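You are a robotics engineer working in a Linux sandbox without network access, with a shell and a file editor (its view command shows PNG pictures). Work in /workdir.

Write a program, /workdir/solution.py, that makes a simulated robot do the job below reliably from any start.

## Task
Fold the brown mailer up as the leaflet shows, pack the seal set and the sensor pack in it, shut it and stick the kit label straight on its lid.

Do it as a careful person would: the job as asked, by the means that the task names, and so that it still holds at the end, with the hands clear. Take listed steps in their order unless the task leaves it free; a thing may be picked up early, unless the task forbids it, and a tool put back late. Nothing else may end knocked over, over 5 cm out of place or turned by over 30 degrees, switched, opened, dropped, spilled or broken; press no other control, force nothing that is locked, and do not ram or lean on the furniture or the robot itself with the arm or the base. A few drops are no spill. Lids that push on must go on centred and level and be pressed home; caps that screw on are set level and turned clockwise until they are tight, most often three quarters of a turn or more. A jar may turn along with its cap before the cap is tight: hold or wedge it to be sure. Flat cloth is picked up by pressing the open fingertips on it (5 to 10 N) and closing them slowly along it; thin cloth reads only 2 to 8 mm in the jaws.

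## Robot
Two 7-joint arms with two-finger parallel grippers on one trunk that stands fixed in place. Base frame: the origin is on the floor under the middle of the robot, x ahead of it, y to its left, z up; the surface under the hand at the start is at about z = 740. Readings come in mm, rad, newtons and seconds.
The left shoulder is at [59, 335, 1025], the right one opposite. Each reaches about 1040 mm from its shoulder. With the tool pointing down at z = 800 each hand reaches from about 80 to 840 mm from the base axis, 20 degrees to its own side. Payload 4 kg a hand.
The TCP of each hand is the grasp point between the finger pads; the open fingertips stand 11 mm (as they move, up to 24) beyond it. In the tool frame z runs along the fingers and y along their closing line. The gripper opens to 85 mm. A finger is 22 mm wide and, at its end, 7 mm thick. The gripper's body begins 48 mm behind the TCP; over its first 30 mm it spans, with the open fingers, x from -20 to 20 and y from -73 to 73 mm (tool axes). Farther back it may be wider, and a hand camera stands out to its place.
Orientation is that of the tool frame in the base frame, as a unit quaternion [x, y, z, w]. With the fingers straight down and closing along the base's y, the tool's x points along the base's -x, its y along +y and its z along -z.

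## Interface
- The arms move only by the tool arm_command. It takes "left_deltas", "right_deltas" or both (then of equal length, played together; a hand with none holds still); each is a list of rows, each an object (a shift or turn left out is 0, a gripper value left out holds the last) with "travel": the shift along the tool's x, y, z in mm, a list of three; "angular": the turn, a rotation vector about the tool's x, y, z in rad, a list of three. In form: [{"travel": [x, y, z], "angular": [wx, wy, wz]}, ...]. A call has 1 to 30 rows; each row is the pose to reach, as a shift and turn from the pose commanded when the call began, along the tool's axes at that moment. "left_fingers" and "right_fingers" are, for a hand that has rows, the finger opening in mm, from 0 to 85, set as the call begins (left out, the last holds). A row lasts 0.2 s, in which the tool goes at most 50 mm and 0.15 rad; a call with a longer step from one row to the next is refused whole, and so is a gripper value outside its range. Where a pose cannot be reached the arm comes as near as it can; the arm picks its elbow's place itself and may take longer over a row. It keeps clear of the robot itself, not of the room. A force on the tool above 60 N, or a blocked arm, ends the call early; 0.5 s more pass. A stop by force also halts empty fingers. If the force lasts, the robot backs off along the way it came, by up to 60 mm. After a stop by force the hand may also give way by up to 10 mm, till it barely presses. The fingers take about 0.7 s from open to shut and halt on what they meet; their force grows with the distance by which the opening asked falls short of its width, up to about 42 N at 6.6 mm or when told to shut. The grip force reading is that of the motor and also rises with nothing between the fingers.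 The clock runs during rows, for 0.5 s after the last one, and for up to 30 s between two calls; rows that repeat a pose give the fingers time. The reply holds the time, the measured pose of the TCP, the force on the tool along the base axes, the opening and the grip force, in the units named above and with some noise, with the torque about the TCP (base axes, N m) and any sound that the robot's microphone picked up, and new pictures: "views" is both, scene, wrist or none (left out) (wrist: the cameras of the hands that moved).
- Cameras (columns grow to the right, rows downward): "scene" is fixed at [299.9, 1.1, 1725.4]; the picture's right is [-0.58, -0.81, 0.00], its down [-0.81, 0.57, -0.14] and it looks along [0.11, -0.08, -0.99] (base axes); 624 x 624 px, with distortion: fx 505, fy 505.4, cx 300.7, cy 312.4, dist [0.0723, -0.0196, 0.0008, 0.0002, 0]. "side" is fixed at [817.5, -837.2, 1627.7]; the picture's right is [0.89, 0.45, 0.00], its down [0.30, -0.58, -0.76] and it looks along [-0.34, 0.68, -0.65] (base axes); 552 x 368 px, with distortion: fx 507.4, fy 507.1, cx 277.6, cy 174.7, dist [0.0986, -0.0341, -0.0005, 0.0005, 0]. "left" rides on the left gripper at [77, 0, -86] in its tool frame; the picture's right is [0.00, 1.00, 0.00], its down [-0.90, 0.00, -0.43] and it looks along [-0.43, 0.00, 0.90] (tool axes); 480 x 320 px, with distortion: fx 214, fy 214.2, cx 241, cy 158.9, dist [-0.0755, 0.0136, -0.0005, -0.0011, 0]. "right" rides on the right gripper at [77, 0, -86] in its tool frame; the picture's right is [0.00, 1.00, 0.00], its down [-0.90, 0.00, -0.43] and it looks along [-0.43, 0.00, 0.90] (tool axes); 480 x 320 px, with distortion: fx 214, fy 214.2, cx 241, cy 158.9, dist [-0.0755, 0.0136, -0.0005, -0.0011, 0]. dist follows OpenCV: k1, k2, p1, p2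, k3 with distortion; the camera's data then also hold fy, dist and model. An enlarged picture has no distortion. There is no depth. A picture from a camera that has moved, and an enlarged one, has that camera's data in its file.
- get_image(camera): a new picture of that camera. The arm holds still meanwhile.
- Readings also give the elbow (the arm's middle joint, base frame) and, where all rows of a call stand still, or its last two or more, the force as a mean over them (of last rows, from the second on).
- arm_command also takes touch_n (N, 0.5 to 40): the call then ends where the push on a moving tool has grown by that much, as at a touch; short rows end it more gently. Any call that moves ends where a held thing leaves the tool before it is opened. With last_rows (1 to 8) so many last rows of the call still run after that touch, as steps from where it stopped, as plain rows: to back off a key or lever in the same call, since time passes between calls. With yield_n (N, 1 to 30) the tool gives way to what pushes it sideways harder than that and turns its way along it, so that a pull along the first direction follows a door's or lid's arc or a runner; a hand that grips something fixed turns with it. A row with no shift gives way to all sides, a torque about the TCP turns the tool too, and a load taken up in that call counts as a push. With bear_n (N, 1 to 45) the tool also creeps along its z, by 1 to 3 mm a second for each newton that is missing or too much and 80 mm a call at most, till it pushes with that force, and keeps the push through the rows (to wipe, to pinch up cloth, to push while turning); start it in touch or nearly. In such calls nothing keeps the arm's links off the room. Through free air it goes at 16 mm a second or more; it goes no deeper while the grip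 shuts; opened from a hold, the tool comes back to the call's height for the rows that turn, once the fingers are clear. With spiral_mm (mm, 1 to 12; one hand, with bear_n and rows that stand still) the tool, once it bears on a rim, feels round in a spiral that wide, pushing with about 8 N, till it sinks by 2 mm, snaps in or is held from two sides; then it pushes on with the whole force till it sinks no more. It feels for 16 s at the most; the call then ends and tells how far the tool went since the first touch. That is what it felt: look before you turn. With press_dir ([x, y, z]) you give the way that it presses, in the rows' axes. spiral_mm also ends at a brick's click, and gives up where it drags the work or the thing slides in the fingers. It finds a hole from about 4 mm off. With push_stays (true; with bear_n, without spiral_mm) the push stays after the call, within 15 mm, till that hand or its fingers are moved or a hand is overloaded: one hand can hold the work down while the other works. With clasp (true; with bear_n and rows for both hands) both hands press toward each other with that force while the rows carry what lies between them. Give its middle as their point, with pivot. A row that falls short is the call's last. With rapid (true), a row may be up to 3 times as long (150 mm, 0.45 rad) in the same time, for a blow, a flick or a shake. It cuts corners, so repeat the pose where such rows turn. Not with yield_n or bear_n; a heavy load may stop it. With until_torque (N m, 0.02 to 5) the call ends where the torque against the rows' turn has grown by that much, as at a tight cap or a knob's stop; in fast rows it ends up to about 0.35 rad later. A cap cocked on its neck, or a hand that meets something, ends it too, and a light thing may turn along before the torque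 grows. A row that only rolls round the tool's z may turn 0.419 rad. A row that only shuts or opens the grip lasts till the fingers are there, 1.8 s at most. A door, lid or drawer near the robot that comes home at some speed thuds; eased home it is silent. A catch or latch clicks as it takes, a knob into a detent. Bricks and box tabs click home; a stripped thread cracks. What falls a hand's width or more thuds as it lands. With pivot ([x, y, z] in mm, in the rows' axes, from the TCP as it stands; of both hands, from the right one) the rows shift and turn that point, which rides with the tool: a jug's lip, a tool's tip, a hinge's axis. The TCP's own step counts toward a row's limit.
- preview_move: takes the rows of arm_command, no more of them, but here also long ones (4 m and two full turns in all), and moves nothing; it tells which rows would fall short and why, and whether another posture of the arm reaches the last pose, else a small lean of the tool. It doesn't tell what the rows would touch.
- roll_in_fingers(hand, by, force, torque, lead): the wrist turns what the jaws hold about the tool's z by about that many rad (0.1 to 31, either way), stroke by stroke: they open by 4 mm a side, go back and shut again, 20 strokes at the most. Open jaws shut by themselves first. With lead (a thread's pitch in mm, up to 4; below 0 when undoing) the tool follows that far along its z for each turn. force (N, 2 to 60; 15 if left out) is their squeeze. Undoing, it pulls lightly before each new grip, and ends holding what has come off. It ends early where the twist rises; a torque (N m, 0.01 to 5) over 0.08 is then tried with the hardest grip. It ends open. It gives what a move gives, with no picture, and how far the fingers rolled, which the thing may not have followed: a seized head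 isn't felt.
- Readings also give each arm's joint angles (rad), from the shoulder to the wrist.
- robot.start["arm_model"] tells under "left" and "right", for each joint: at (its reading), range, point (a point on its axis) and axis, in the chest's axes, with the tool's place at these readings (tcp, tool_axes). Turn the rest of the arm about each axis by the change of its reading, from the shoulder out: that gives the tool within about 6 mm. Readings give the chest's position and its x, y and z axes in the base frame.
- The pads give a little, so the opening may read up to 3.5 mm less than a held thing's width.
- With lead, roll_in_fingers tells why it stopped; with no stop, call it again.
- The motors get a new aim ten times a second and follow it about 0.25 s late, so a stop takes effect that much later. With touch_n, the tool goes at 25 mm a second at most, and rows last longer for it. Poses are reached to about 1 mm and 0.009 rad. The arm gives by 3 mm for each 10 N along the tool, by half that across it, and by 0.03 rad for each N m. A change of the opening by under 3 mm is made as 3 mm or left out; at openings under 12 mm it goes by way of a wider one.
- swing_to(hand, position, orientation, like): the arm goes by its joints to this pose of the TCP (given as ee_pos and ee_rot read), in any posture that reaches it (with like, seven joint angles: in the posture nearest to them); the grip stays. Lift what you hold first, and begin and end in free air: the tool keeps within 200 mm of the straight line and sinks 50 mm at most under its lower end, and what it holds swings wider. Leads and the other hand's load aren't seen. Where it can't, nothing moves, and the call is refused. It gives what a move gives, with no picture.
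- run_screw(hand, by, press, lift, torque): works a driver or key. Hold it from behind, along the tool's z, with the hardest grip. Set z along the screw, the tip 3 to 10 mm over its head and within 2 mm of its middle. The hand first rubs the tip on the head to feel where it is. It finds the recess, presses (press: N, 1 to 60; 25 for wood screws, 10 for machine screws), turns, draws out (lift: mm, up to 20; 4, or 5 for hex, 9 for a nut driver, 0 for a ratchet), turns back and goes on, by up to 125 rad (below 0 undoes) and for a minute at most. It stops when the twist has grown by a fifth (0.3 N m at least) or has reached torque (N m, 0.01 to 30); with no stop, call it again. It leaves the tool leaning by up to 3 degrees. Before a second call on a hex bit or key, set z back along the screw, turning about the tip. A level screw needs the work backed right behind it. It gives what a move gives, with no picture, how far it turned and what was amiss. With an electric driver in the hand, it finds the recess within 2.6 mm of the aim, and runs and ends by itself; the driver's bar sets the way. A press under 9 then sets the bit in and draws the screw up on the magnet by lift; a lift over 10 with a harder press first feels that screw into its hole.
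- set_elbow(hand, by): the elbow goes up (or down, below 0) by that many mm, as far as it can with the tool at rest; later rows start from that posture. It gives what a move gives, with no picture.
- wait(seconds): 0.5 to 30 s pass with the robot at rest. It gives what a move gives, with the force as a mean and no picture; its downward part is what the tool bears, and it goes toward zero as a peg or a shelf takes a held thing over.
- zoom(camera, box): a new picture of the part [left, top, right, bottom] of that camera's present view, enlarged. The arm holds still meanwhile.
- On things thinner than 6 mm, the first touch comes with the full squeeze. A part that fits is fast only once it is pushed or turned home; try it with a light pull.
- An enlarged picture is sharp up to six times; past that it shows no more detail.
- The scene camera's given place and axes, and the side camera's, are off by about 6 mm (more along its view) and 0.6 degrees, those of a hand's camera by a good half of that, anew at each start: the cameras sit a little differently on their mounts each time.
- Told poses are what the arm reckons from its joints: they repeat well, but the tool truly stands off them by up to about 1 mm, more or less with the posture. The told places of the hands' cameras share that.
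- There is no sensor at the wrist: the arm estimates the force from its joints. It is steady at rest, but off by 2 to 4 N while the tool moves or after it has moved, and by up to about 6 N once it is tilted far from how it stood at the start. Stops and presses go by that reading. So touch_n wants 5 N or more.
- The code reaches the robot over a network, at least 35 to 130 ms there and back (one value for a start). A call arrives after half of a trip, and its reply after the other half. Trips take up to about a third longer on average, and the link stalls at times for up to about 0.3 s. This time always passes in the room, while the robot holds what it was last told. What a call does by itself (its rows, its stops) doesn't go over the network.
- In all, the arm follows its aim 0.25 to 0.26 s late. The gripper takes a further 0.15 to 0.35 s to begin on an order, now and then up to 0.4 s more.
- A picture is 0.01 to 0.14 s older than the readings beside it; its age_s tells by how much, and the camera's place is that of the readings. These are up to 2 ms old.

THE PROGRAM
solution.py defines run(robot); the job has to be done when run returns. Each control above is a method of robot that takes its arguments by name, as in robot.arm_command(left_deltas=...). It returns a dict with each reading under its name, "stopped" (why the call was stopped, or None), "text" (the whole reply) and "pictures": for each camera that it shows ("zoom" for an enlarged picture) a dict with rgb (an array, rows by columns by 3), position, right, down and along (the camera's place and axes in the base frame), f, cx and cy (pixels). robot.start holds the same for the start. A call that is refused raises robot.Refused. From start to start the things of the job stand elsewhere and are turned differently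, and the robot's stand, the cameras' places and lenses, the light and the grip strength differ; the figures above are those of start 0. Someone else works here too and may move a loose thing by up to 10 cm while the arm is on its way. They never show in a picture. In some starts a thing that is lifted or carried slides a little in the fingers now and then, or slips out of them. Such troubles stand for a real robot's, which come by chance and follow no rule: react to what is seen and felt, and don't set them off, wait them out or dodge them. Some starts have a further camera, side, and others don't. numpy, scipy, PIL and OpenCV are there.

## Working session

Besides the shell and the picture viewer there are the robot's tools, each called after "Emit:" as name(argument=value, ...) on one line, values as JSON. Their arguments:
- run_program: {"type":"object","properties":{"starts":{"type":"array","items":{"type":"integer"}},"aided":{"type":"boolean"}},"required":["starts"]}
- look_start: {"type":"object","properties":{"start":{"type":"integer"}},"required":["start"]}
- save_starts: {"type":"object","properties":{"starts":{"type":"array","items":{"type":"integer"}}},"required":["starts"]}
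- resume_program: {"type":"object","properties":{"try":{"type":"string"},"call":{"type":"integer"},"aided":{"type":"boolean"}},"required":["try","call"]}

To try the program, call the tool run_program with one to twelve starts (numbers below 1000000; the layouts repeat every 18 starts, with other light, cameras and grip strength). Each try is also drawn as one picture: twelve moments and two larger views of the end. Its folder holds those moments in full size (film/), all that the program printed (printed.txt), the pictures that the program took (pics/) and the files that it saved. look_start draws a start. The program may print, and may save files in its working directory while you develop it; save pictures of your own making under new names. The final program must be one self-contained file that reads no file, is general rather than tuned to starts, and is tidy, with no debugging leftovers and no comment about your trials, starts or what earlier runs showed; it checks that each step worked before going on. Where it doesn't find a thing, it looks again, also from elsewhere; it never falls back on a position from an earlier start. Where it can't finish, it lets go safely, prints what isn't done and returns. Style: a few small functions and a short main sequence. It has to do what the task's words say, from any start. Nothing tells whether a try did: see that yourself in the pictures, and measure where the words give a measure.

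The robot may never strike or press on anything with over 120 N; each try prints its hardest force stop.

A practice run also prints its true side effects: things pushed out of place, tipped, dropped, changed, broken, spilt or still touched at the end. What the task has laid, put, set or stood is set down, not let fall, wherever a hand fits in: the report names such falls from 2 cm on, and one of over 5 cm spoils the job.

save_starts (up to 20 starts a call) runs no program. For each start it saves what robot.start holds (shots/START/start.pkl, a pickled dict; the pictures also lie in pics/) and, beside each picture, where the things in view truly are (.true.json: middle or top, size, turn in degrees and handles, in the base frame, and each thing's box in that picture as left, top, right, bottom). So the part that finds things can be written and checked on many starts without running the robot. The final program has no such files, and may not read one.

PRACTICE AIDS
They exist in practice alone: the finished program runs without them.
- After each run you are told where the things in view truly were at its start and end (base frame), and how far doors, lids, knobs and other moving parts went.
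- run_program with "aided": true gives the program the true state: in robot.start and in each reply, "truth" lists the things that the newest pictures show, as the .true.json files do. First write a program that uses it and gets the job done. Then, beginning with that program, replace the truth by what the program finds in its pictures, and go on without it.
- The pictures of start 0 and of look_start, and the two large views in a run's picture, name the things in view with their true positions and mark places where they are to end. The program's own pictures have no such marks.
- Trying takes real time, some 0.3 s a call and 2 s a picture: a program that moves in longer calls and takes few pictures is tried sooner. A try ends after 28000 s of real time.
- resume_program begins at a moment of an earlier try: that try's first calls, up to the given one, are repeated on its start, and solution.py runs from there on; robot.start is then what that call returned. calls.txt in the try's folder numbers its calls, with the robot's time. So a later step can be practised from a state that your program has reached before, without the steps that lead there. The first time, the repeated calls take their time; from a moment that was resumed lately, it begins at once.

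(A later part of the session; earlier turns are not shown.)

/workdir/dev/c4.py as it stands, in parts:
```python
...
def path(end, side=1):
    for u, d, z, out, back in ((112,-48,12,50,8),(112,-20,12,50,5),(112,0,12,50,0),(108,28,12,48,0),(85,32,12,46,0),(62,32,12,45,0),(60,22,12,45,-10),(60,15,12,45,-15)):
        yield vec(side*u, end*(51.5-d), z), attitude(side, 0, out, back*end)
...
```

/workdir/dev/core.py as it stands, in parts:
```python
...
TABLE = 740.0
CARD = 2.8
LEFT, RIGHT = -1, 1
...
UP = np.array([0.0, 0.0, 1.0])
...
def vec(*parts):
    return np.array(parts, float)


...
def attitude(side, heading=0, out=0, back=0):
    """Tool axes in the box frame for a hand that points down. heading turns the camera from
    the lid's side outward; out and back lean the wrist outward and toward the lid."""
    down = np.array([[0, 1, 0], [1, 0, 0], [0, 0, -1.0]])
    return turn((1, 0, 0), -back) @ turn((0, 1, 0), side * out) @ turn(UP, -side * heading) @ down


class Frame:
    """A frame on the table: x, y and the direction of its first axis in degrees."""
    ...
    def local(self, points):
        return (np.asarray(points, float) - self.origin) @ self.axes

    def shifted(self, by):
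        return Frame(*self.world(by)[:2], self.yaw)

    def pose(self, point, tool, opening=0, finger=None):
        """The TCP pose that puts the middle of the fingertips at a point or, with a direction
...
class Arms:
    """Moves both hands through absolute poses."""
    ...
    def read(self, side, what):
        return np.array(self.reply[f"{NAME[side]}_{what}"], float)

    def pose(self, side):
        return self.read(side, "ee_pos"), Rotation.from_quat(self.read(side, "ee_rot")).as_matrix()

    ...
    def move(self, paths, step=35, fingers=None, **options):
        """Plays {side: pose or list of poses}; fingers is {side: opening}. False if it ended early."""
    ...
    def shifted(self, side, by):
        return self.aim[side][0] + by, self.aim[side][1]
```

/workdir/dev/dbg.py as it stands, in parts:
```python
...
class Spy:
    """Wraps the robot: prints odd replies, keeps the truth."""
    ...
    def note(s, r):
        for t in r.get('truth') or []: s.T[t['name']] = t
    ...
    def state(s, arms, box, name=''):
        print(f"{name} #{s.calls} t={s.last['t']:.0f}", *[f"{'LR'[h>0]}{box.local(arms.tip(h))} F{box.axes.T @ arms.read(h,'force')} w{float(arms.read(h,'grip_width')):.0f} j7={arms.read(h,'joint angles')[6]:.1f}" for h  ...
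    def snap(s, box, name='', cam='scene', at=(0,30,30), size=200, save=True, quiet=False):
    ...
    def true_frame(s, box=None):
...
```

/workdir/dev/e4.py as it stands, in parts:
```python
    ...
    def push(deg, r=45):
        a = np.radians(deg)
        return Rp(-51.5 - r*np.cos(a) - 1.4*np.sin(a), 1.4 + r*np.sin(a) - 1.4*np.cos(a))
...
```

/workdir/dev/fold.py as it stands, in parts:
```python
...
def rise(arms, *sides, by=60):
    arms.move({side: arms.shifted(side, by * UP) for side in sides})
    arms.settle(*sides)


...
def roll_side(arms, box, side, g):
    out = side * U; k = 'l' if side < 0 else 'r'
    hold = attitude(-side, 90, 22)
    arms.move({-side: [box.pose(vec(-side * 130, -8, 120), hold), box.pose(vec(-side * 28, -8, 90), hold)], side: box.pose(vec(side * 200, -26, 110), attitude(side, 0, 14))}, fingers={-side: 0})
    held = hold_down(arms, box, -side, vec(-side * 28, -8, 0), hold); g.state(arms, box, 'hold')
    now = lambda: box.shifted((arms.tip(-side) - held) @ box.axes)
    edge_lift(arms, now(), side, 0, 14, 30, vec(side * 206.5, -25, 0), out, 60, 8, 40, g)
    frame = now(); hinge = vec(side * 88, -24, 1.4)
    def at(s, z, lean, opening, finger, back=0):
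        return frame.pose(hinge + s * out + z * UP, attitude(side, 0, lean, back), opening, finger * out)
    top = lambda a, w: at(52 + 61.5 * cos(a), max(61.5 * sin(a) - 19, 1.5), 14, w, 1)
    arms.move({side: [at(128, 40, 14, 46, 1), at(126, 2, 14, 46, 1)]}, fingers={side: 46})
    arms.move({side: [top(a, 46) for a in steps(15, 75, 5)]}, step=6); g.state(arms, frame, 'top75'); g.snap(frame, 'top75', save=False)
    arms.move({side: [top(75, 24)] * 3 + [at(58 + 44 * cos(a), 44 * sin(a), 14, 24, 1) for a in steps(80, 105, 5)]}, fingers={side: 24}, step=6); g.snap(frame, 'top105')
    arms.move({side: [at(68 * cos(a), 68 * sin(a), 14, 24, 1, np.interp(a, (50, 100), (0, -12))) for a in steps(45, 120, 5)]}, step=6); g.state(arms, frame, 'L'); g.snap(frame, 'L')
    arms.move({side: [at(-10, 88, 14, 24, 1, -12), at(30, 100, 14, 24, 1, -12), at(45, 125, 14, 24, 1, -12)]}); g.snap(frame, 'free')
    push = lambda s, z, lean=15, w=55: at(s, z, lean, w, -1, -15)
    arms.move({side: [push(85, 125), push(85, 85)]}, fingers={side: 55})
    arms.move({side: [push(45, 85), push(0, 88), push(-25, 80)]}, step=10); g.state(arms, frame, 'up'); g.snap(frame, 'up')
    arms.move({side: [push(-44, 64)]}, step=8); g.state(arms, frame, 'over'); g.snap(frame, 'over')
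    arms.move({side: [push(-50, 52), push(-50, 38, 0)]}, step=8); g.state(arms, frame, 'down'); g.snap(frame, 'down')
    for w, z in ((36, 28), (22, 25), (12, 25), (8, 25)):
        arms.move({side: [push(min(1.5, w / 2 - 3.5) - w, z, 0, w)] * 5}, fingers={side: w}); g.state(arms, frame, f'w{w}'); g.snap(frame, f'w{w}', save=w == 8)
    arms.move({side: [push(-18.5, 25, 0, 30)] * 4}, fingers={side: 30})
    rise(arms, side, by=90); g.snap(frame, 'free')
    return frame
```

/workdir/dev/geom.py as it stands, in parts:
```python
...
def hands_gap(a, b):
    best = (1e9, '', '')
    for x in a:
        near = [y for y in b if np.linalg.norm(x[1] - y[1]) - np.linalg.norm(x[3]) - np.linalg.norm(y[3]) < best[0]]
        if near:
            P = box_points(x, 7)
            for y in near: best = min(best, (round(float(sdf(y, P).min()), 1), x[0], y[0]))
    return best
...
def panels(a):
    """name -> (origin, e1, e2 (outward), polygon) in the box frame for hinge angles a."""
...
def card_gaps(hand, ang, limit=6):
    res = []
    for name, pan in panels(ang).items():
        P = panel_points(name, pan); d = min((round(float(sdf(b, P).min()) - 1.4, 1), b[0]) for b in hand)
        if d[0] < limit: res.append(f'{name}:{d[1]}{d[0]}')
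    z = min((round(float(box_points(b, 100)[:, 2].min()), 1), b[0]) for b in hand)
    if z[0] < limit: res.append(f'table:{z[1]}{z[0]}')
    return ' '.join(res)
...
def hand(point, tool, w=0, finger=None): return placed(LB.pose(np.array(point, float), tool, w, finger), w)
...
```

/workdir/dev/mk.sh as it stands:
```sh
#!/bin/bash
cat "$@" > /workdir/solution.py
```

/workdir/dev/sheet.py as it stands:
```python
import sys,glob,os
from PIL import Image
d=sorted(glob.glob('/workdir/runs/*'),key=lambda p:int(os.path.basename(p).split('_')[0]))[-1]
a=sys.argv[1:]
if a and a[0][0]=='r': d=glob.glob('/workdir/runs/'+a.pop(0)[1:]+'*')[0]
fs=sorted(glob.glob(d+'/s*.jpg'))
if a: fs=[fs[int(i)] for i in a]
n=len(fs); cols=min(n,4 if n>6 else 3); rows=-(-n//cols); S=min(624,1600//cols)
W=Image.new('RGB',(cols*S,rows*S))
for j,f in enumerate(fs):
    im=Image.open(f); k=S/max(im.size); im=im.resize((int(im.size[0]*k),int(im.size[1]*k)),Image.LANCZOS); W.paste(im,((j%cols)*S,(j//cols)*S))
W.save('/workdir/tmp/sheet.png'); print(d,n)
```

Emit:
resume_program(try="022_start15", call=153, aided=true)

```text
start 15: the program ran to its end; ended at 252 s after 22 calls; force stops 0; side effects: none; picture: runs/023_start15/film.png
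truly, at the start (base frame, mm): brown mailer middle [472.0, -23.0, 741.0], turned -107.0 degrees; seal set middle [433.0, 320.0, 748.0], turned -65.0 degrees; brown mailer inside top [476.0, -24.0, 743.0], turned -107.0 degrees; sensor pack middle [667.0, 178.0, 748.0], turned 58.0 degrees; kit label middle [580.0, -322.0, 815.0], turned -102.0 degrees; brown mailer right back ear middle [517.0, -148.0, 741.0], turned to 0.0 degrees (shut 90.0, open 0.0); brown mailer right lid wing middle [597.0, -161.0, 741.0], turned to 0.0 degrees (shut 90.0, open 0.0); brown mailer right outer wall middle [439.0, -135.0, 741.0], turned to -0.0 degrees (shut 90.0, open 0.0); brown mailer right wall top middle [430.0, -165.0, 741.0], turned to -0.0 degrees (shut 90.0, open 0.0); brown mailer right inner wall middle [421.0, -195.0, 741.0], turned to -0.0 degrees (shut 90.0, open 0.0); brown mailer back wall middle [549.0, -45.0, 741.0], turned to -0.0 degrees (shut 90.0, open 0.0); brown mailer lid middle [624.0, -68.0, 741.0], turned to -0.0 degrees (shut 90.0, open 0.0); brown mailer right front ear middle [367.0, -103.0, 741.0], turned to -0.0 degrees (shut 90.0, open 0.0); label dispenser middle [663.0, -340.0, 797.0], turned -102.0 degrees; brown mailer tuck flap middle [696.0, -89.0, 741.0], turned to -0.0 degrees (shut 90.0, open 0.0); brown mailer front wall middle [396.0, 0.0, 741.0], turned to 0.0 degrees (shut 90.0, open 0.0)
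truly, at the end (base frame, mm): brown mailer middle [412.0, 13.0, 741.0], turned -95.0 degrees; seal set middle [433.0, 320.0, 748.0], turned -65.0 degrees; brown mailer inside top [416.0, 13.0, 743.0], turned -95.0 degrees; sensor pack middle [667.0, 178.0, 748.0], turned 58.0 degrees; kit label middle [580.0, -322.0, 815.0], turned -102.0 degrees; brown mailer tuck flap middle [448.0, 10.0, 922.0], turned to 0.9 degrees (shut 90.0, open 0.0); brown mailer right lid wing middle [449.0, -88.0, 848.0], turned to 0.1 degrees (shut 90.0, open 0.0); brown mailer left lid wing middle [466.0, 106.0, 848.0], turned to 0.9 degrees (shut 90.0, open 0.0); brown mailer lid middle [458.0, 9.0, 848.0], turned to 9.7 degrees (shut 90.0, open 0.0); brown mailer left wall top middle [419.0, 98.0, 799.0], turned to 81.2 degrees (shut 90.0, open 0.0); brown mailer right front ear middle [374.0, -70.0, 769.0], turned to 88.0 degrees (shut 90.0, open 0.0); brown mailer left outer wall middle [419.0, 101.0, 770.0], turned to 89.6 degrees (shut 90.0, open 0.0); brown mailer left front ear middle [389.0, 100.0, 769.0], turned to 89.4 degrees (shut 90.0, open 0.0); brown mailer left inner wall middle [419.0, 94.0, 772.0], turned to 97.9 degrees (shut 90.0, open 0.0); brown mailer right back ear middle [434.0, -76.0, 769.0], turned to 85.1 degrees (shut 90.0, open 0.0); brown mailer left back ear middle [449.0, 95.0, 769.0], turned to 89.4 degrees (shut 90.0, open 0.0)
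truly, parts that move: brown mailer right back ear turns from 90 (shut) to 0 (open) degrees: 0 at the start, 0 to 85.1 on the way, 85.1 at the end; brown mailer right lid wing turns from 90 (shut) to 0 (open) degrees: 0 at the start, 0 to 0.1 on the way, 0.1 at the end; brown mailer right outer wall turns from 90 (shut) to 0 (open) degrees: -0 at the start, -0 to 0.1 on the way, 0.1 at the end; brown mailer right wall top turns from 90 (shut) to 0 (open) degrees: -0 at the start, -0.6 to -0 on the way, -0.6 at the end; brown mailer right inner wall turns from 90 (shut) to 0 (open) degrees: -0 at the start, -0 to -0 on the way, -0 at the end; brown mailer back wall turns from 90 (shut) to 0 (open) degrees: -0 at the start, -0 to 82.6 on the way, 82.6 at the end; brown mailer lid turns from 90 (shut) to 0 (open) degrees: -0 at the start, -0 to 10.2 on the way, 9.7 at the end; brown mailer right front ear turns from 90 (shut) to 0 (open) degrees: -0 at the start, -0 to 88 on the way, 88 at the end
les', 'left_elbow', 'right_ee_pos', 'right_ee_rot', 'right_force', 'right_still pressing with', 'right_ft_torque', 'right_grip_width', 'right_grip_force', 'right_joint angles', 'right_elbow', "left joints allow a turn about the tool's z of", 'chest position', 'chest axes', 'pictures', 'arm_model']
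  [0 free] base[ 0.2 -0.2  1. ] dyaw0 tilt0 lid=10 lfe=89 rfe=88 lbe=90 rbe=85 lO=90 lT=70 lI=109
  [1 side] base[ 0.2 -0.2  1. ] dyaw0 tilt0 lid=10 lfe=89 rfe=88 lbe=90 rbe=85 lO=90 lT=70 lI=109
z64 #10 t=246 L[-82.9  -9.6  63.5] F[-0.4 -0.4  0.3] w0 j7=1.0 R[ 59.5 -19.7 159.7] F[-1.5  1.4 -0.8] w0 j7=-1.2
  [1 ] base[ 1.2 -0.1  1. ] dyaw0 tilt0 F=82 B=82 lid=10 lfe=89 lbe=90 lO=90 lT=70 lI=109
z60 #12 t=247 L[-82.2  -9.3  62.8] F[-1.6 -2.7  9.7] w0 j7=1.0 R[ 59.5 -19.8 159.7] F[-1.4  1.3 -0.7] w0 j7=-1.2
  [1 ] base[1.1 0.9 1. ] dyaw0 tilt0 F=82 B=82 lid=10 lfe=90 lbe=90 lO=90 lT=71 lI=108
z56 #14 t=248 L[-81.8  -9.3  62.5] F[-1.9 -3.6 17.7] w0 j7=1.1 R[ 59.6 -19.9 159.8] F[-1.4  1.3 -0.8] w0 j7=-1.2
  [1 ] base[1.1 0.9 1. ] dyaw0 tilt0 F=82 B=82 lid=10 lfe=90 lbe=90 lO=90 lT=73 lI=106
z52 #16 t=249 L[-81.3  -9.3  62. ] F[-1.7 -4.9 27.8] w0 j7=1.1 R[ 59.6 -20.1 159.8] F[-1.4  1.3 -0.9] w0 j7=-1.2
  [1 ] base[1.1 0.9 1. ] dyaw0 tilt0 F=82 B=82 lid=10 lfe=90 lbe=90 lO=90 lT=78 lI=102
   !#18 heard: click
z48 #18 t=250 L[-81.3  -9.3  61.8] F[-2.2 -6.  38.1] w0 j7=1.1 R[ 59.6 -20.2 159.8] F[-1.5  1.4 -0.8] w0 j7=-1.2
  [1 ] base[1.1 0.9 1. ] dyaw0 tilt0 F=82 B=83 lid=10 lfe=90 lbe=90 lO=90 lT=80 lI=99
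t: 250.2
left_ee_pos: [406.2, 106.9, 823.2]
left_ee_rot: [0.969, -0.063, 0.079, 0.228]
left_force: [-5.8, 2.7, 38.1]
left_ft_torque: [-0.19, 0.3, -0.14]
left_grip_width: 0.0
left_grip_force: 28.2
left_joint angles: [0.187, 0.522, -0.099, 2.258, -1.307, 0.38, 1.105]
left_elbow: [266.9, 297.0, 1390.0]
right_ee_pos: [384.6, -57.2, 919.7]
right_ee_rot: [-0.645, 0.703, 0.203, 0.221]
right_force: [1.5, 1.4, -0.8]
right_ft_torque: [-0.03, 0.2, 0.26]
right_grip_width: 0.0
right_grip_force: 30.4
right_joint angles: [0.131, 0.337, -0.208, 2.162, -0.951, 0.613, -1.185]
right_elbow: [197.9, -317.1, 1421.8]
left joints allow a turn about the tool's z of: [4.538, -4.189]
chest position: [-0.6, -0.2, 1024.8]
chest axes: [[1.0, 0.0, 0.0006], [0.0, 1.0, 0.0001], [-0.0006, -0.0001, 1.0]]
heard: click
  [2 free] base[1.1 0.9 1. ] dyaw0 tilt0 lid=10 lfe=89 rfe=88 lbe=89 rbe=85 lO=90 lT=81 lI=98
  [3 side] base[1.1 0.9 1. ] dyaw0 tilt0 lid=10 lfe=89 rfe=88 lbe=89 rbe=85 lO=90 lT=81 lI=98
```

```bash
cd /workdir; python dev/sheet.py
```

```text
/workdir/runs/023_start15 4
```

View /workdir/tmp/sheet.png

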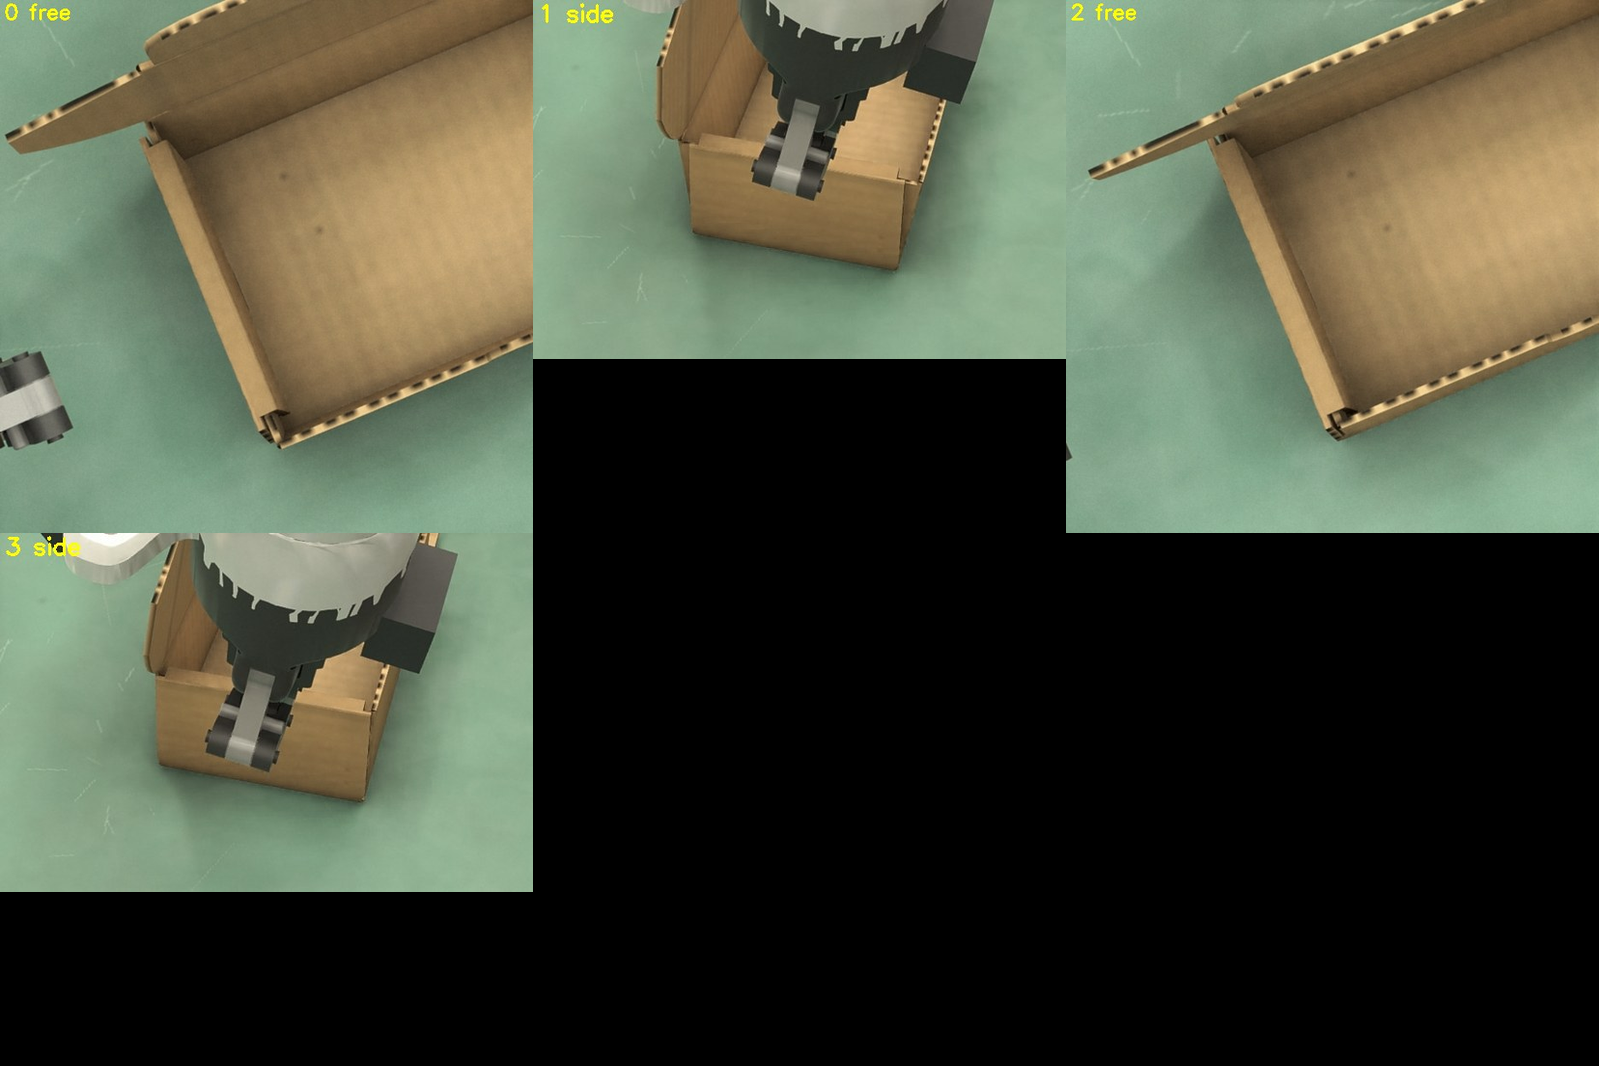

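```bash
cd /workdir/dev; cat geom.py
grep -h "rest\|free" ../runs/00[2378]*/printed.txt | head -30
```

```text
"""Offline clearance model."""
import numpy as np, sys
sys.path.insert(0, '/workdir/dev')
from core import *
def hand_boxes(w):
    tip = finger_reach(w); h = w / 2; B = []
    def box(name, lo, hi): B.append((name, (np.array(lo, float) + hi) / 2, np.eye(3), (np.array(hi, float) - lo) / 2))
    def link(name, a, b, hx, t):
        a, b = np.array(a, float), np.array(b, float); d = unit(b - a)
        B.append((name, vec(0, *(a + b) / 2), np.array([[1,0,0],[0,d[1],d[0]],[0,-d[0],d[1]]]), vec(hx, t, np.linalg.norm(b - a) / 2 + t * 0.7)))
    q = 0.8 * (1 - w / 85)
    for s in (-1, 1):
        o = lambda a, b: sorted((s * a, s * b))
        y = o(h, h + 7); box('pad', (-11, y[0], tip - 37.5), (11, y[1], tip))
        y = o(h + 7, h + 13); box('finger', (-7.5, y[0], tip - 42), (7.5, y[1], tip - 6.5))
        j = (s * (h + 7.5), tip - 44.5); k = (s * (h + 25.5), tip - 51)
        e = (s * (30.6 + 31.5 * np.cos(q) + 4.1 * np.sin(q)), -83.5 + 31.5 * np.sin(q) - 4.1 * np.cos(q))
        link('follower', j, k, 13.5, 6); link('inner', j, (s * 13.2, -77.5), 19.5, 6); link('coupler', k, e, 13.5, 6); link('driver', e, (s * 30.6, -83.5), 8, 7)
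    box('palm', (-18, -20, -75), (18, 20, -49)); box('palm2', (-20, -42, -105), (20, 42, -70))
    for a in (0, 45):
        B.append(('base', vec(0, 0, -190), turn(UP, a), vec(33, 33, 86)))
    box('wrist', (-46, -46, -355), (46, 46, -265))
    box('backbox', (-57, -14, -120), (-31, 14, -82)); box('vision', (30, -46, -168), (80, 46, -143))
    B.append(('camera', vec(79, 0, -101), turn((0,1,0), -25), vec(13, 13, 13))); B.append(('bracket', vec(50, 0, -117), turn((0,1,0), -25), vec(20, 5, 4)))
    return B
def placed(pose, w):
    p, R = pose
    return [(n, p + R @ c, R @ A, h) for n, c, A, h in hand_boxes(w)]
def box_points(b, d=5):
    n, c, A, h = b; g = [np.linspace(-x, x, max(2, int(2 * x / d) + 1)) for x in h]
    P = np.stack(np.meshgrid(*g, indexing='ij'), -1).reshape(-1, 3); P = P[(np.abs(np.abs(P) - h) < 1e-6).any(1)]
    return c + P @ A.T
def sdf(b, P):
    n, c, A, h = b; q = np.abs((P - c) @ A) - h
def hands_gap(a, b):
    best = (1e9, '', '')
    for x in a:
        near = [y for y in b if np.linalg.norm(x[1] - y[1]) - np.linalg.norm(x[3]) - np.linalg.norm(y[3]) < best[0]]
        if near:
            P = box_points(x, 7)
            for y in near: best = min(best, (round(float(sdf(y, P).min()), 1), x[0], y[0]))
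    return best
import cv2
def panels(a):
    """name -> (origin, e1, e2 (outward), polygon) in the box frame for hinge angles a."""
    g = lambda k: a.get(k, 0); out = {}
    def child(name, par, at, out2, ang, poly):
        o, e1, e2 = par; n = np.cross(e1, e2); n = n * par_sign[id(par)]
        d = out2[0] * e1 + out2[1] * e2; t = abs(out2[1]) * e1 + abs(out2[0]) * e2
        f = (o + at[0] * e1 + at[1] * e2, t, d * cos(ang) + n * sin(ang)); nn = n * cos(ang) - d * sin(ang)
        par_sign[id(f)] = np.sign(np.cross(f[1], f[2]) @ nn); out[name] = (*f, np.array(poly, float)); keep.append(f); return f
    base = (vec(0,0,1.4), vec(1,0,0), vec(0,1,0)); par_sign = {id(base): 1}; keep = [base]
    out['base'] = (*base, np.array([(-88,-51.5),(88,-51.5),(88,51.5),(-88,51.5)]))
    rect = lambda w, l: [(-w,0),(w,0),(w,l),(-w,l)]
    F = child('F', base, (0,-51.5), (0,-1), g('F'), rect(85, 56)); Bk = child('B', base, (0,51.5), (0,1), g('B'), rect(85, 57))
    L = child('lid', Bk, (0,57), (0,1), g('lid'), rect(77, 99.7)); child('tuck', L, (0,99.7), (0,1), g('tuck'), [(-72,0),(72,0),(72,30),(65,44),(50,50),(-50,50),(-65,44),(-72,30)])
    ear = [(2,0),(2,42.5),(6,46.5),(38,46.5),(53,21),(54.5,0)]
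    for s, k in ((-1,'l'), (1,'r')):
        child(k+'fe', F, (85*s,0), (s,0), g(k+'fe'), ear); child(k+'be', Bk, (85*s,0), (s,0), g(k+'be'), ear)
        child(k+'W', L, (77*s,0), (s,0), g(k+'W'), [(0.5,0),(5.5,16),(12,25),(19.5,32),(36.5,44),(44,47.5),(74.5,47.5),(92,0)])
        O = child(k+'O', base, (88*s,0), (s,0), g(k+'O'), rect(52.5, 57)); T = child(k+'T', O, (0,57), (0,1), g(k+'T'), rect(48, 7))
        child(k+'I', T, (0,7), (0,1), g(k+'I'), [(-48,0),(48,0),(45.5,54.5),(-45.5,54.5)])
    return out
_grid = {}
def panel_points(name, pan):
    o, e1, e2, poly = pan
    if name not in _grid:
        c = poly.astype('f4'); G = [(x, y) for x in np.arange(-90, 95, 4.) for y in np.arange(-52, 101, 4.) if cv2.pointPolygonTest(c, (x, y), False) > 0]
        for p, q in zip(poly, np.roll(poly, -1, 0)): G += list(np.linspace(p, q, int(np.linalg.norm(q - p) / 2) + 2))
        _grid[name] = np.array(G)
    G = _grid[name]; return o + G[:, :1] * e1 + G[:, 1:] * e2
def card_gaps(hand, ang, limit=6):
    res = []
    for name, pan in panels(ang).items():
        P = panel_points(name, pan); d = min((round(float(sdf(b, P).min()) - 1.4, 1), b[0]) for b in hand)
        if d[0] < limit: res.append(f'{name}:{d[1]}{d[0]}')
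    z = min((round(float(box_points(b, 100)[:, 2].min()), 1), b[0]) for b in hand)
    if z[0] < limit: res.append(f'table:{z[1]}{z[0]}')
    return ' '.join(res)
class Local(Frame):
    def __init__(s): Frame.__init__(s, 0, 0, 0); s.origin = vec(0, 0, 0)
LB = Local()
def hand(point, tool, w=0, finger=None): return placed(LB.pose(np.array(point, float), tool, w, finger), w)
def arc(h, d, r, a): return np.array(h, float) + r * (np.array(d) * cos(a) + UP * sin(a))
def sweep(H, base, key, angles, names):
    best = (99,)
    for a in angles:
        for name, pan in panels({**base, key: a}).items():
            if name in names:
                P = panel_points(name, pan); best = min(best, min((round(float(sdf(b, P).min()) - 1.4, 1), b[0], name, a) for b in H))
    return best
def wrist_reach(side, box, point, tool, w=0, finger=None):
    p, R = box.pose(np.array(point, float), tool, w, finger); return round(float(np.linalg.norm(p - 309.5 * R[:, 2] - vec(59, -335 * side, 1025))))
  [free 30] base[1.1 3.  1. ] yaw-88.0 tilt0 F=12
  [free 60] base[1.1 4.  1. ] yaw-88.0 tilt0 F=25
  [free 90] base[1.1 4.  1. ] yaw-88.0 tilt0 F=41
  [free 110] base[1.1 4.  1. ] yaw-88.0 tilt0 F=52
  [free 130] base[1.1 4.  1. ] yaw-88.0 tilt0 F=64
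  [free 150] base[1.1 4.  1. ] yaw-88.0 tilt0 F=74 lfe=-1 rfe=-1
```

```bash
cd /workdir/dev; grep -l "free 150" ../runs/*/printed.txt; cat > /tmp/t.py <<'EOF'
import sys; sys.path.insert(0,'/workdir/dev')
from geom import *
ang=dict(F=82,B=84,lid=8,lO=90,lT=81,lI=98,rO=90,rT=81,rI=98,lfe=90,rfe=90,lbe=90,rbe=90)
for w in (40,46,50,57):
  for u in (-22,-28,-34,-40):
    for back in (-22,):
        print(w,u,back,card_gaps(hand((u,3,9),attitude(LEFT,0,0,back),w),ang,8))
print('wings')
for a,th in ((0,0),(30,10),(105,10),(105,35),(105,45)):
    an={**ang,'lW':a,'rW':a,'lid':8+th}
    P=panels(an)['lW']; p=P[0]+P[1]*62+P[2]*42
    print(a,th,p.round(0))
    for out in (10,20,30):
        t=attitude(LEFT,0,out,-10); h=hand(p+vec(-9,0,-8),t,0); h2=hand(p*vec(-1,1,1)+vec(9,0,-8),attitude(RIGHT,0,out,-10),0)
        print('   ',out,card_gaps(h,an,8),hands_gap(h,h2))
EOF
python /tmp/t.py
```

```text
../runs/008_start8/printed.txt
40 -22 -22 base:pad2.2 lT:coupler2.6 lI:coupler2.6 table:pad4.9
40 -28 -22 base:pad2.2 lfe:coupler2.6 lO:coupler3.8 lT:coupler-2.9 lI:coupler-2.9 table:pad4.9
40 -34 -22 base:pad2.2 lfe:coupler-2.3 lO:coupler-1.7 lT:coupler-7.4 lI:coupler-7.4 table:pad4.9
40 -40 -22 base:pad2.2 lfe:follower-5.4 lO:coupler-6.7 lT:coupler-6.7 lI:follower-7.3 table:pad4.9
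46 -22 -22 base:pad2.2 lfe:coupler5.8 lO:coupler7.3 lT:coupler0.4 lI:coupler0.4 table:pad4.9
46 -28 -22 base:pad2.2 lfe:coupler0.3 lO:coupler1.7 lT:coupler-4.8 lI:coupler-4.8 table:pad4.9
46 -34 -22 base:pad2.2 lfe:coupler-4.6 lO:coupler-3.9 lT:coupler-7.2 lI:follower-6.9 table:pad4.9
46 -40 -22 base:pad2.2 lfe:follower-6.0 lbe:finger7.6 lO:coupler-6.5 lT:coupler-6.5 lI:follower-7.1 table:pad4.9
50 -22 -22 base:pad2.2 lfe:coupler4.1 lO:coupler5.9 lT:coupler-1.0 lI:coupler-1.0 table:pad4.9
50 -28 -22 base:pad2.2 lfe:coupler-1.5 lO:coupler0.1 lT:coupler-6.5 lI:coupler-6.5 table:pad4.9
50 -34 -22 base:pad2.2 lfe:follower-5.0 lO:coupler-5.4 lT:coupler-6.6 lI:follower-7.2 table:pad4.9
50 -40 -22 base:pad2.2 lfe:follower-6.0 lbe:finger5.6 lO:follower-7.2 lT:follower-7.3 lI:follower-7.1 table:pad4.9
57 -22 -22 base:pad2.2 tuck:camera7.8 lfe:coupler1.2 lO:coupler3.2 lT:coupler-3.6 lI:coupler-3.6 table:pad4.9
57 -28 -22 base:pad2.2 tuck:camera7.8 lfe:coupler-4.3 lO:coupler-2.6 lT:coupler-6.4 lI:follower-6.5 table:pad4.9
57 -34 -22 base:pad2.2 tuck:camera7.8 lfe:follower-6.0 lO:coupler-7.1 lT:coupler-7.0 lI:follower-7.1 table:pad4.9
57 -40 -22 base:pad2.2 tuck:camera7.8 lfe:follower-7.0 lbe:finger2.1 lO:follower-7.2 lT:follower-6.1 lI:follower-6.9 table:pad4.9
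wings
0 0 [-119.   55.  120.]
    10 lW:finger-4.1 (162.0, 'driver', 'driver')
    20 lW:finger-4.2 (197.8, 'coupler', 'coupler')
    30 lW:finger-4.1 (234.7, 'coupler', 'coupler')
30 10 [-113.   24.  114.]
    10 lW:finger-4.3 (150.7, 'driver', 'driver')
    20 lW:finger-4.1 (186.6, 'coupler', 'coupler')
    30 lW:finger-3.7 (223.5, 'coupler', 'coupler')
105 10 [-66.   5. 110.]
    10 lW:finger-4.0 (56.2, 'driver', 'driver')
    20 lW:finger-2.3 (92.1, 'coupler', 'coupler')
    30 lW:finger-1.6 (129.0, 'coupler', 'coupler')
105 35 [-66. -12.  83.]
    10 lid:inner-0.5 tuck:driver-7.9 lW:inner-4.6 (56.2, 'driver', 'driver')
    20 lid:inner2.5 tuck:driver-8.0 lW:finger-2.6 (92.1, 'coupler', 'coupler')
    30 lid:coupler5.5 tuck:coupler-5.6 lW:finger-0.9 (129.0, 'coupler', 'coupler')
105 45 [-66. -16.  71.]
    10 lid:inner-7.2 tuck:coupler-7.3 lfe:pad6.3 lW:inner-7.2 lO:pad4.7 lT:pad-1.0 lI:pad-1.0 (56.2, 'driver', 'driver')
    20 lid:coupler-3.8 tuck:coupler-7.2 lfe:pad5.6 lW:follower-4.2 lO:finger3.5 lT:pad-1.9 lI:pad-1.9 (92.1, 'coupler', 'coupler')
    30 lid:coupler-3.8 tuck:coupler-5.6 lfe:pad5.1 lW:follower-1.6 lO:finger1.3 lT:pad-2.4 lI:pad-2.4 (129.0, 'coupler', 'coupler')
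```

```bash
cd /workdir; python - <<'EOF'
import json
T=json.load(open('shots/15/pics/000_scene.true.json'))['things']
for t in T:
    if any(k in t['name'] for k in ('seal','sensor','label','inside','tuck')): print(t)
EOF
sed -n 1,5p runs/023_start15/calls.txt; tail -3 runs/023_start15/calls.txt
```

```text
{'name': 'seal set', 'centre': [433.0, 320.0, 748.0], 'size': [70.0, 50.0, 16.0], 'yaw': -65.0, 'tilt': 0, 'foot_top_z': [740.0, 756.0], 'box': [119, 388, 134, 432]}
{'name': 'brown mailer inside', 'top': [476.0, -24.0, 743.0], 'size': [132.0, 76.0], 'yaw': -107.0}
{'name': 'sensor pack', 'centre': [667.0, 178.0, 748.0], 'size': [80.0, 40.0, 17.0], 'yaw': 58.0, 'tilt': 0, 'foot_top_z': [740.0, 757.0], 'box': [113, 251, 161, 276]}
{'name': 'kit label', 'centre': [580.0, -322.0, 815.0], 'size': [52.0, 72.0, 0.0], 'yaw': -102.0, 'tilt': 0, 'foot_top_z': [815.0, 816.0], 'box': [385, 150, 420, 189]}
{'name': 'label dispenser', 'centre': [663.0, -340.0, 797.0], 'size': [84.0, 164.0, 114.0], 'yaw': -102.0, 'tilt': 0, 'foot_top_z': [740.0, 854.0], 'box': [379, 117, 402, 154]}
{'name': 'brown mailer tuck flap', 'centre': [696.0, -89.0, 741.0], 'handles': [[712.0, -94.0, 741.0]], 'moves': 'turns', 'axis': [-0.28, -0.96, 0.0], 'pivot': [672.0, -82.0, 741.0], 'now': -0.0, 'shut_open': [90.0, 0.0], 'box': [220, 169, 297, 207]}
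1 1.7 s arm_command
2 11.2 s swing_to
3 20.4 s swing_to
4 22.8 s arm_command
5 24.2 s arm_command
173 251.9 s arm_command
174 251.9 s zoom
175 252.0 s zoom
```

```bash
cd /workdir/dev; python - <<'EOF'
s=open('fold.py').read()
old=s[s.index("    for w, z in ((36, 28), (22, 25), (12, 25), (8, 25)):"):]
new='''    for w, z in ((36, 28), (22, 25), (12, 25), (8, 25)):
        arms.move({side: [push(min(1.5, w / 2 - 3.5) - w, z, 0, w)] * 4}, fingers={side: w})
    g.state(arms, frame, f'w{w}'); g.snap(frame, f'w{w}', save=False)
    arms.move({side: push(-7.5, 15, 0, 8)}, step=3); g.state(arms, frame, 'drag'); g.snap(frame, 'drag', save=False)
    arms.move({}, fingers={side: 26}) if False else arms.move({side: [arms.aim[side]] * 3}, fingers={side: 26})
    rise(arms, side, by=62); g.snap(frame, 'free', save=False)
    press = lambda z: frame.pose(vec(side * 81, -14, z), attitude(side, 0, 6, -15))
    arms.move({side: [press(80)] * 4}, fingers={side: 0})
    for z in (57, 50, 44):
        arms.move({side: [press(z + 4), press(z), press(z)]}, step=8); g.state(arms, frame, f'press{z}'); g.snap(frame, save=False)
    arms.move({side: [press(70), press(130)]}); g.snap(frame, 'free', save=False)
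    return frame

def pack_one(arms, box, item, width, place, g):
    yaw = (item['yaw'] + 90) % 180 - 90
    at = Frame(*item['centre'][:2], yaw - 90); tool = attitude(LEFT, 0, 0, -22)
    arms.move({LEFT: [arms.shifted(LEFT, (TABLE + 200 - arms.aim[LEFT][0][2]) * UP), at.pose(vec(0, 0, 170), tool, width), at.pose(vec(0, 0, 40), tool, width)]}, fingers={LEFT: width + 25})
    arms.move({LEFT: at.pose(vec(0, 0, 7.5), tool, width)}, step=12)
    arms.move({}, fingers={LEFT: width - 5}) if False else arms.move({LEFT: [arms.aim[LEFT]] * 5}, fingers={LEFT: width - 5})
    g.state(arms, at, 'grip'); print(arms.read(LEFT, 'grip_force'))
    f0 = arms.read(LEFT, 'force')
    arms.move({LEFT: [at.pose(vec(0, 0, 170), tool, width), box.pose(vec(place, -15, 150), tool, width), box.pose(vec(place, 2, 70), tool, width)]}); g.state(arms, box, 'over')
    arms.move({LEFT: box.pose(vec(place, 2, 7.5 + CARD), tool, width)}, step=12); g.state(arms, box, 'down')
    arms.move({LEFT: [arms.aim[LEFT]] * 3}, fingers={LEFT: width + 7})
    arms.move({LEFT: [box.pose(vec(place, 2, 45), tool, width)]})

def pack(arms, box, g):
    tool = attitude(LEFT, 0, 0, -22)
    pack_one(arms, box, g.T['seal set'], 50, -14, g)
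    arms.move({LEFT: [box.pose(vec(0, 2, 50), tool)] * 4}, fingers={LEFT: 0})
    arms.move({LEFT: [box.pose(vec(30, 2, 45), tool), box.pose(vec(30, 2, 10), tool), box.pose(vec(-7, 2, 10), tool), box.pose(vec(5, 2, 12), tool), box.pose(vec(5, -10, 100), tool)]}, step=12)
    pack_one(arms, box, g.T['sensor pack'], 40, 20, g)
    arms.move({LEFT: [box.pose(vec(20, -10, 110), tool), box.pose(vec(-200, -10, 150), tool)]})
    T = g.snap(box, 'packed')
    for t in T:
        if t['name'] in ('seal set', 'sensor pack'): print(t['name'], box.local(t['centre']), t['yaw'] - box.yaw)
'''
s=s.replace(old,new).replace("arms.move({}, fingers={side: 26}) if False else ","").replace("arms.move({}, fingers={LEFT: width - 5}) if False else ","")
import re
# quieter roll
s=s.replace("g.snap(frame, 'top105')","g.snap(frame, 'top105', save=False)").replace("g.snap(frame, 'up')","g.snap(frame, 'up', save=False)").replace("g.snap(frame, 'over')","g.snap(frame, 'over', save=False)").replace("g.snap(frame, 'down')","g.snap(frame, 'down', save=False)")
open('fold.py','w').write(s)
EOF
cat > m6.py <<'EOF'

def run(robot):
    g = Spy(robot); arms = Arms(g); box = g.true_frame(Frame(410, 14, -94))
    arms.move({RIGHT: box.pose(vec(200, -20, 160), attitude(RIGHT, 45, 20))})
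    box = roll_side(arms, box, RIGHT, g)
    rise(arms, LEFT, by=110); print('#', g.calls)
    arms.move({RIGHT: box.pose(vec(260, -20, 200), attitude(RIGHT, 0, 20)), LEFT: box.pose(vec(-200, -20, 200), attitude(LEFT, 0, 0, -22))})
    box = g.true_frame(box); g.snap(box, 'rolled'); g.note(g.get_image(camera='scene')); print('#', g.calls)
    g.T.setdefault('seal set', dict(centre=[433, 320, 748], yaw=-65)); g.T.setdefault('sensor pack', dict(centre=[667, 178, 748], yaw=58))
    pack(arms, box, g)
EOF
./mk.sh core.py dbg.py fold.py m6.py
```

```text
(no output)
```

Emit:
resume_program(try="023_start15", call=173, aided=true)

```text
start 15: the program ran to its end; ended at 357 s after 72 calls; force stops 0; side effects: none; picture: runs/024_start15/film.png
truly, at the start (base frame, mm): brown mailer middle [472.0, -23.0, 741.0], turned -107.0 degrees; seal set middle [433.0, 320.0, 748.0], turned -65.0 degrees; brown mailer inside top [476.0, -24.0, 743.0], turned -107.0 degrees; sensor pack middle [667.0, 178.0, 748.0], turned 58.0 degrees; kit label middle [580.0, -322.0, 815.0], turned -102.0 degrees; brown mailer right back ear middle [517.0, -148.0, 741.0], turned to 0.0 degrees (shut 90.0, open 0.0); brown mailer right lid wing middle [597.0, -161.0, 741.0], turned to 0.0 degrees (shut 90.0, open 0.0); brown mailer right outer wall middle [439.0, -135.0, 741.0], turned to -0.0 degrees (shut 90.0, open 0.0); brown mailer right wall top middle [430.0, -165.0, 741.0], turned to -0.0 degrees (shut 90.0, open 0.0); brown mailer right inner wall middle [421.0, -195.0, 741.0], turned to -0.0 degrees (shut 90.0, open 0.0); brown mailer back wall middle [549.0, -45.0, 741.0], turned to -0.0 degrees (shut 90.0, open 0.0); brown mailer lid middle [624.0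, -68.0, 741.0], turned to -0.0 degrees (shut 90.0, open 0.0); brown mailer right front ear middle [367.0, -103.0, 741.0], turned to -0.0 degrees (shut 90.0, open 0.0); label dispenser middle [663.0, -340.0, 797.0], turned -102.0 degrees; brown mailer tuck flap middle [696.0, -89.0, 741.0], turned to -0.0 degrees (shut 90.0, open 0.0); brown mailer front wall middle [396.0, 0.0, 741.0], turned to 0.0 degrees (shut 90.0, open 0.0)
truly, at the end (base frame, mm): brown mailer middle [356.0, 5.0, 741.0], turned -96.0 degrees; seal set middle [372.0, 16.0, 751.0], turned -6.0 degrees; brown mailer inside top [360.0, 5.0, 743.0], turned -96.0 degrees; sensor pack middle [452.0, -18.0, 748.0], turned -6.0 degrees; kit label middle [580.0, -322.0, 815.0], turned -102.0 degrees; brown mailer left lid wing middle [384.0, 101.0, 835.0], turned to -3.8 degrees (shut 90.0, open 0.0); brown mailer left wall top middle [365.0, 90.0, 799.0], turned to 87.7 degrees (shut 90.0, open 0.0); brown mailer left back ear middle [394.0, 87.0, 769.0], turned to 89.4 degrees (shut 90.0, open 0.0); brown mailer left outer wall middle [365.0, 93.0, 770.0], turned to 89.5 degrees (shut 90.0, open 0.0); brown mailer left inner wall middle [364.0, 86.0, 771.0], turned to 91.6 degrees (shut 90.0, open 0.0); brown mailer right lid wing middle [363.0, -94.0, 834.0], turned to 0.1 degrees (shut 90.0, open 0.0); brown mailer left front ear middle [336.0, 93.0, 768.0], turned to 89.4 degrees (shut 90.0, open 0.0); brown mailer lid middle [373.0, 3.0, 834.0], turned to 46.6 degrees (shut 90.0, open 0.0); brown mailer tuck flap middle [315.0, 9.0, 860.0], turned to 65.1 degrees (shut 90.0, open 0.0); brown mailer right inner wall middle [338.0, -174.0, 742.0], turned to 0.4 degrees (shut 90.0, open 0.0);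 brown mailer right wall top middle [341.0, -143.0, 742.0], turned to -0.4 degrees (shut 90.0, open 0.0)
truly, parts that move: brown mailer right back ear turns from 90 (shut) to 0 (open) degrees: 0 at the start, 0 to 85.1 on the way, 84.9 at the end; brown mailer right lid wing turns from 90 (shut) to 0 (open) degrees: 0 at the start, 0 to 0.1 on the way, 0.1 at the end; brown mailer right outer wall turns from 90 (shut) to 0 (open) degrees: -0 at the start, -0 to 1.2 on the way, 0.4 at the end; brown mailer right wall top turns from 90 (shut) to 0 (open) degrees: -0 at the start, -0.6 to -0 on the way, -0.4 at the end; brown mailer right inner wall turns from 90 (shut) to 0 (open) degrees: -0 at the start, -0 to 0.6 on the way, 0.4 at the end; brown mailer back wall turns from 90 (shut) to 0 (open) degrees: -0 at the start, -0 to 90 on the way, 84.6 at the end; brown mailer lid turns from 90 (shut) to 0 (open) degrees: -0 at the start, -0 to 84 on the way, 46.6 at the end; brown mailer right front ear turns from 90 (shut) to 0 (open) degrees: -0 at the start, -0 to 137.5 on the way, 87.9 at the end
7.6  0.2 12. ] w60 j7=-0.4
  [1 down] base[ 8.8 21.2  4. ] dyaw1 tilt2 F=88 B=89 lid=11 lfe=89 rfe=133 lbe=89 rbe=85 lO=90 lT=81 lI=98
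w8 #33 t=299 L[-28.8  -8.7  20. ] F[-1.  -2.1 30.4] w0 j7=-1.0 R[ 84.1 -22.8  33.1] F[ 2.2  0.7 14.1] w34 j7=-0.3
  [1 w8] base[ 8.8 21.2  3. ] dyaw1 tilt2 F=88 B=89 lfe=89 rfe=124 lbe=89 rbe=85 lO=90 lT=81 lI=98
drag #35 t=300 L[-28.8  -8.5  20. ] F[-1.2 -1.6 30.2] w0 j7=-1.0 R[ 83.7 -22.8  32.7] F[ 7.4 -3.2 37.7] w35 j7=-0.3
  [1 drag] base[ 8.8 21.2  3. ] dyaw1 tilt2 F=89 B=89 lfe=89 rfe=131 lbe=89 rbe=85 lO=90 lT=81 lI=98
   !#38 stopped in row 2 (right hand): the held thing left the tool; the commanded pose is now the measured one
  [1 free] base[ 8.8 21.2  3. ] dyaw1 tilt2 F=89 B=89 lid=11 lfe=89 rfe=88 lbe=89 rbe=85 lO=90 lT=81 lI=98
press57 #42 t=307 L[-28.9  -7.9  20.1] F[-1.8 -1.  30.8] w0 j7=-1.0 R[ 81.4 -14.3  60.8] F[1.1 1.2 8.4] w34 j7=-0.2
  [1 ] base[ 8.8 21.2  3. ] dyaw1 tilt2 F=89 B=89 lfe=89 rfe=88 lbe=89 rbe=85 lO=90 lT=81 lI=98
press50 #44 t=308 L[-28.8  -5.9  20. ] F[-2.7  1.4 30.7] w0 j7=-1.0 R[ 82.9 -12.3  59.2] F[ 6.   1.1 21.5] w36 j7=-0.2
  [1 ] base[ 8.8 21.2  2. ] dyaw1 tilt0 F=89 B=89 lfe=89 rfe=104 lbe=89 rbe=85 lO=90 lT=81 lI=98
press44 #46 t=309 L[-28.9  -5.8  20. ] F[-2.3  1.3 29. ] w0 j7=-1.0 R[ 83.9 -13.3  50. ] F[ 6.4  0.5 14.1] w40 j7=-0.2
  [1 ] base[ 8.8 21.2  2. ] dyaw1 tilt0 F=89 B=89 lfe=89 rfe=114 lbe=89 rbe=85 lO=90 lT=81 lI=98
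  [1 free] base[ 8.8 21.2  3. ] dyaw1 tilt2 F=89 B=89 lid=11 lfe=89 lbe=89 lO=90 lT=81 lI=98
# 50
  [2 rolled] base[0.2 0.1 1. ] dyaw-0 tilt0 lid=10 lfe=89 lbe=89 lO=90 lT=81 lI=98
# 54
grip #57 t=324 L[ 1.4 -0.3  7.2] F[-0.2 -0.4  0.3] w49 j7=2.4 R[293.5 484.4 201.1] F[ 0.1  0.5 -0.6] w34 j7=0.4
14.8
over #58 t=328 L[-11.8   3.4  73. ] F[ 0.1 -0.5  5.5] w49 j7=-0.0 R[254.4 -36.2 201.2] F[0.7 0.2 0.1] w34 j7=0.4
down #59 t=330 L[-12.4   2.5  12. ] F[ 1.3 -2.2  5.9] w49 j7=0.0 R[254.6 -36.2 201.2] F[ 1.  -0.1 -0.7] w34 j7=0.4
grip #66 t=346 L[ 0.2 -0.3  6.7] F[0.3 1.2 0.2] w39 j7=-0.9 R[ -27.3 -513.6  201.1] F[ 0.7 -1.  -0.2] w34 j7=0.4
14.7
over #67 t=350 L[22.   1.7 71.5] F[ 0.2 -0.2  3.4] w39 j7=-0.1 R[254.4 -36.1 201.2] F[ 0.8  0.6 -0.3] w34 j7=0.4
down #68 t=352 L[23.3  4.1 32.5] F[-0.1 -0.2 44.2] w39 j7=-0.1 R[254.5 -36.5 201.3] F[ 1.3 -0.1 -0.2] w34 j7=0.4
  [3 packed] base[  9.3 -77.4   1. ] dyaw-0 tilt0 lid=47 tuck=65 lfe=89 lbe=89 lO=90 lT=88 lI=92 lW=-4
seal set [ -3.3 -62.6  11. ] 89.93684643872184
sensor pack [22.2 20.5  8. ] 89.93684643872184
```

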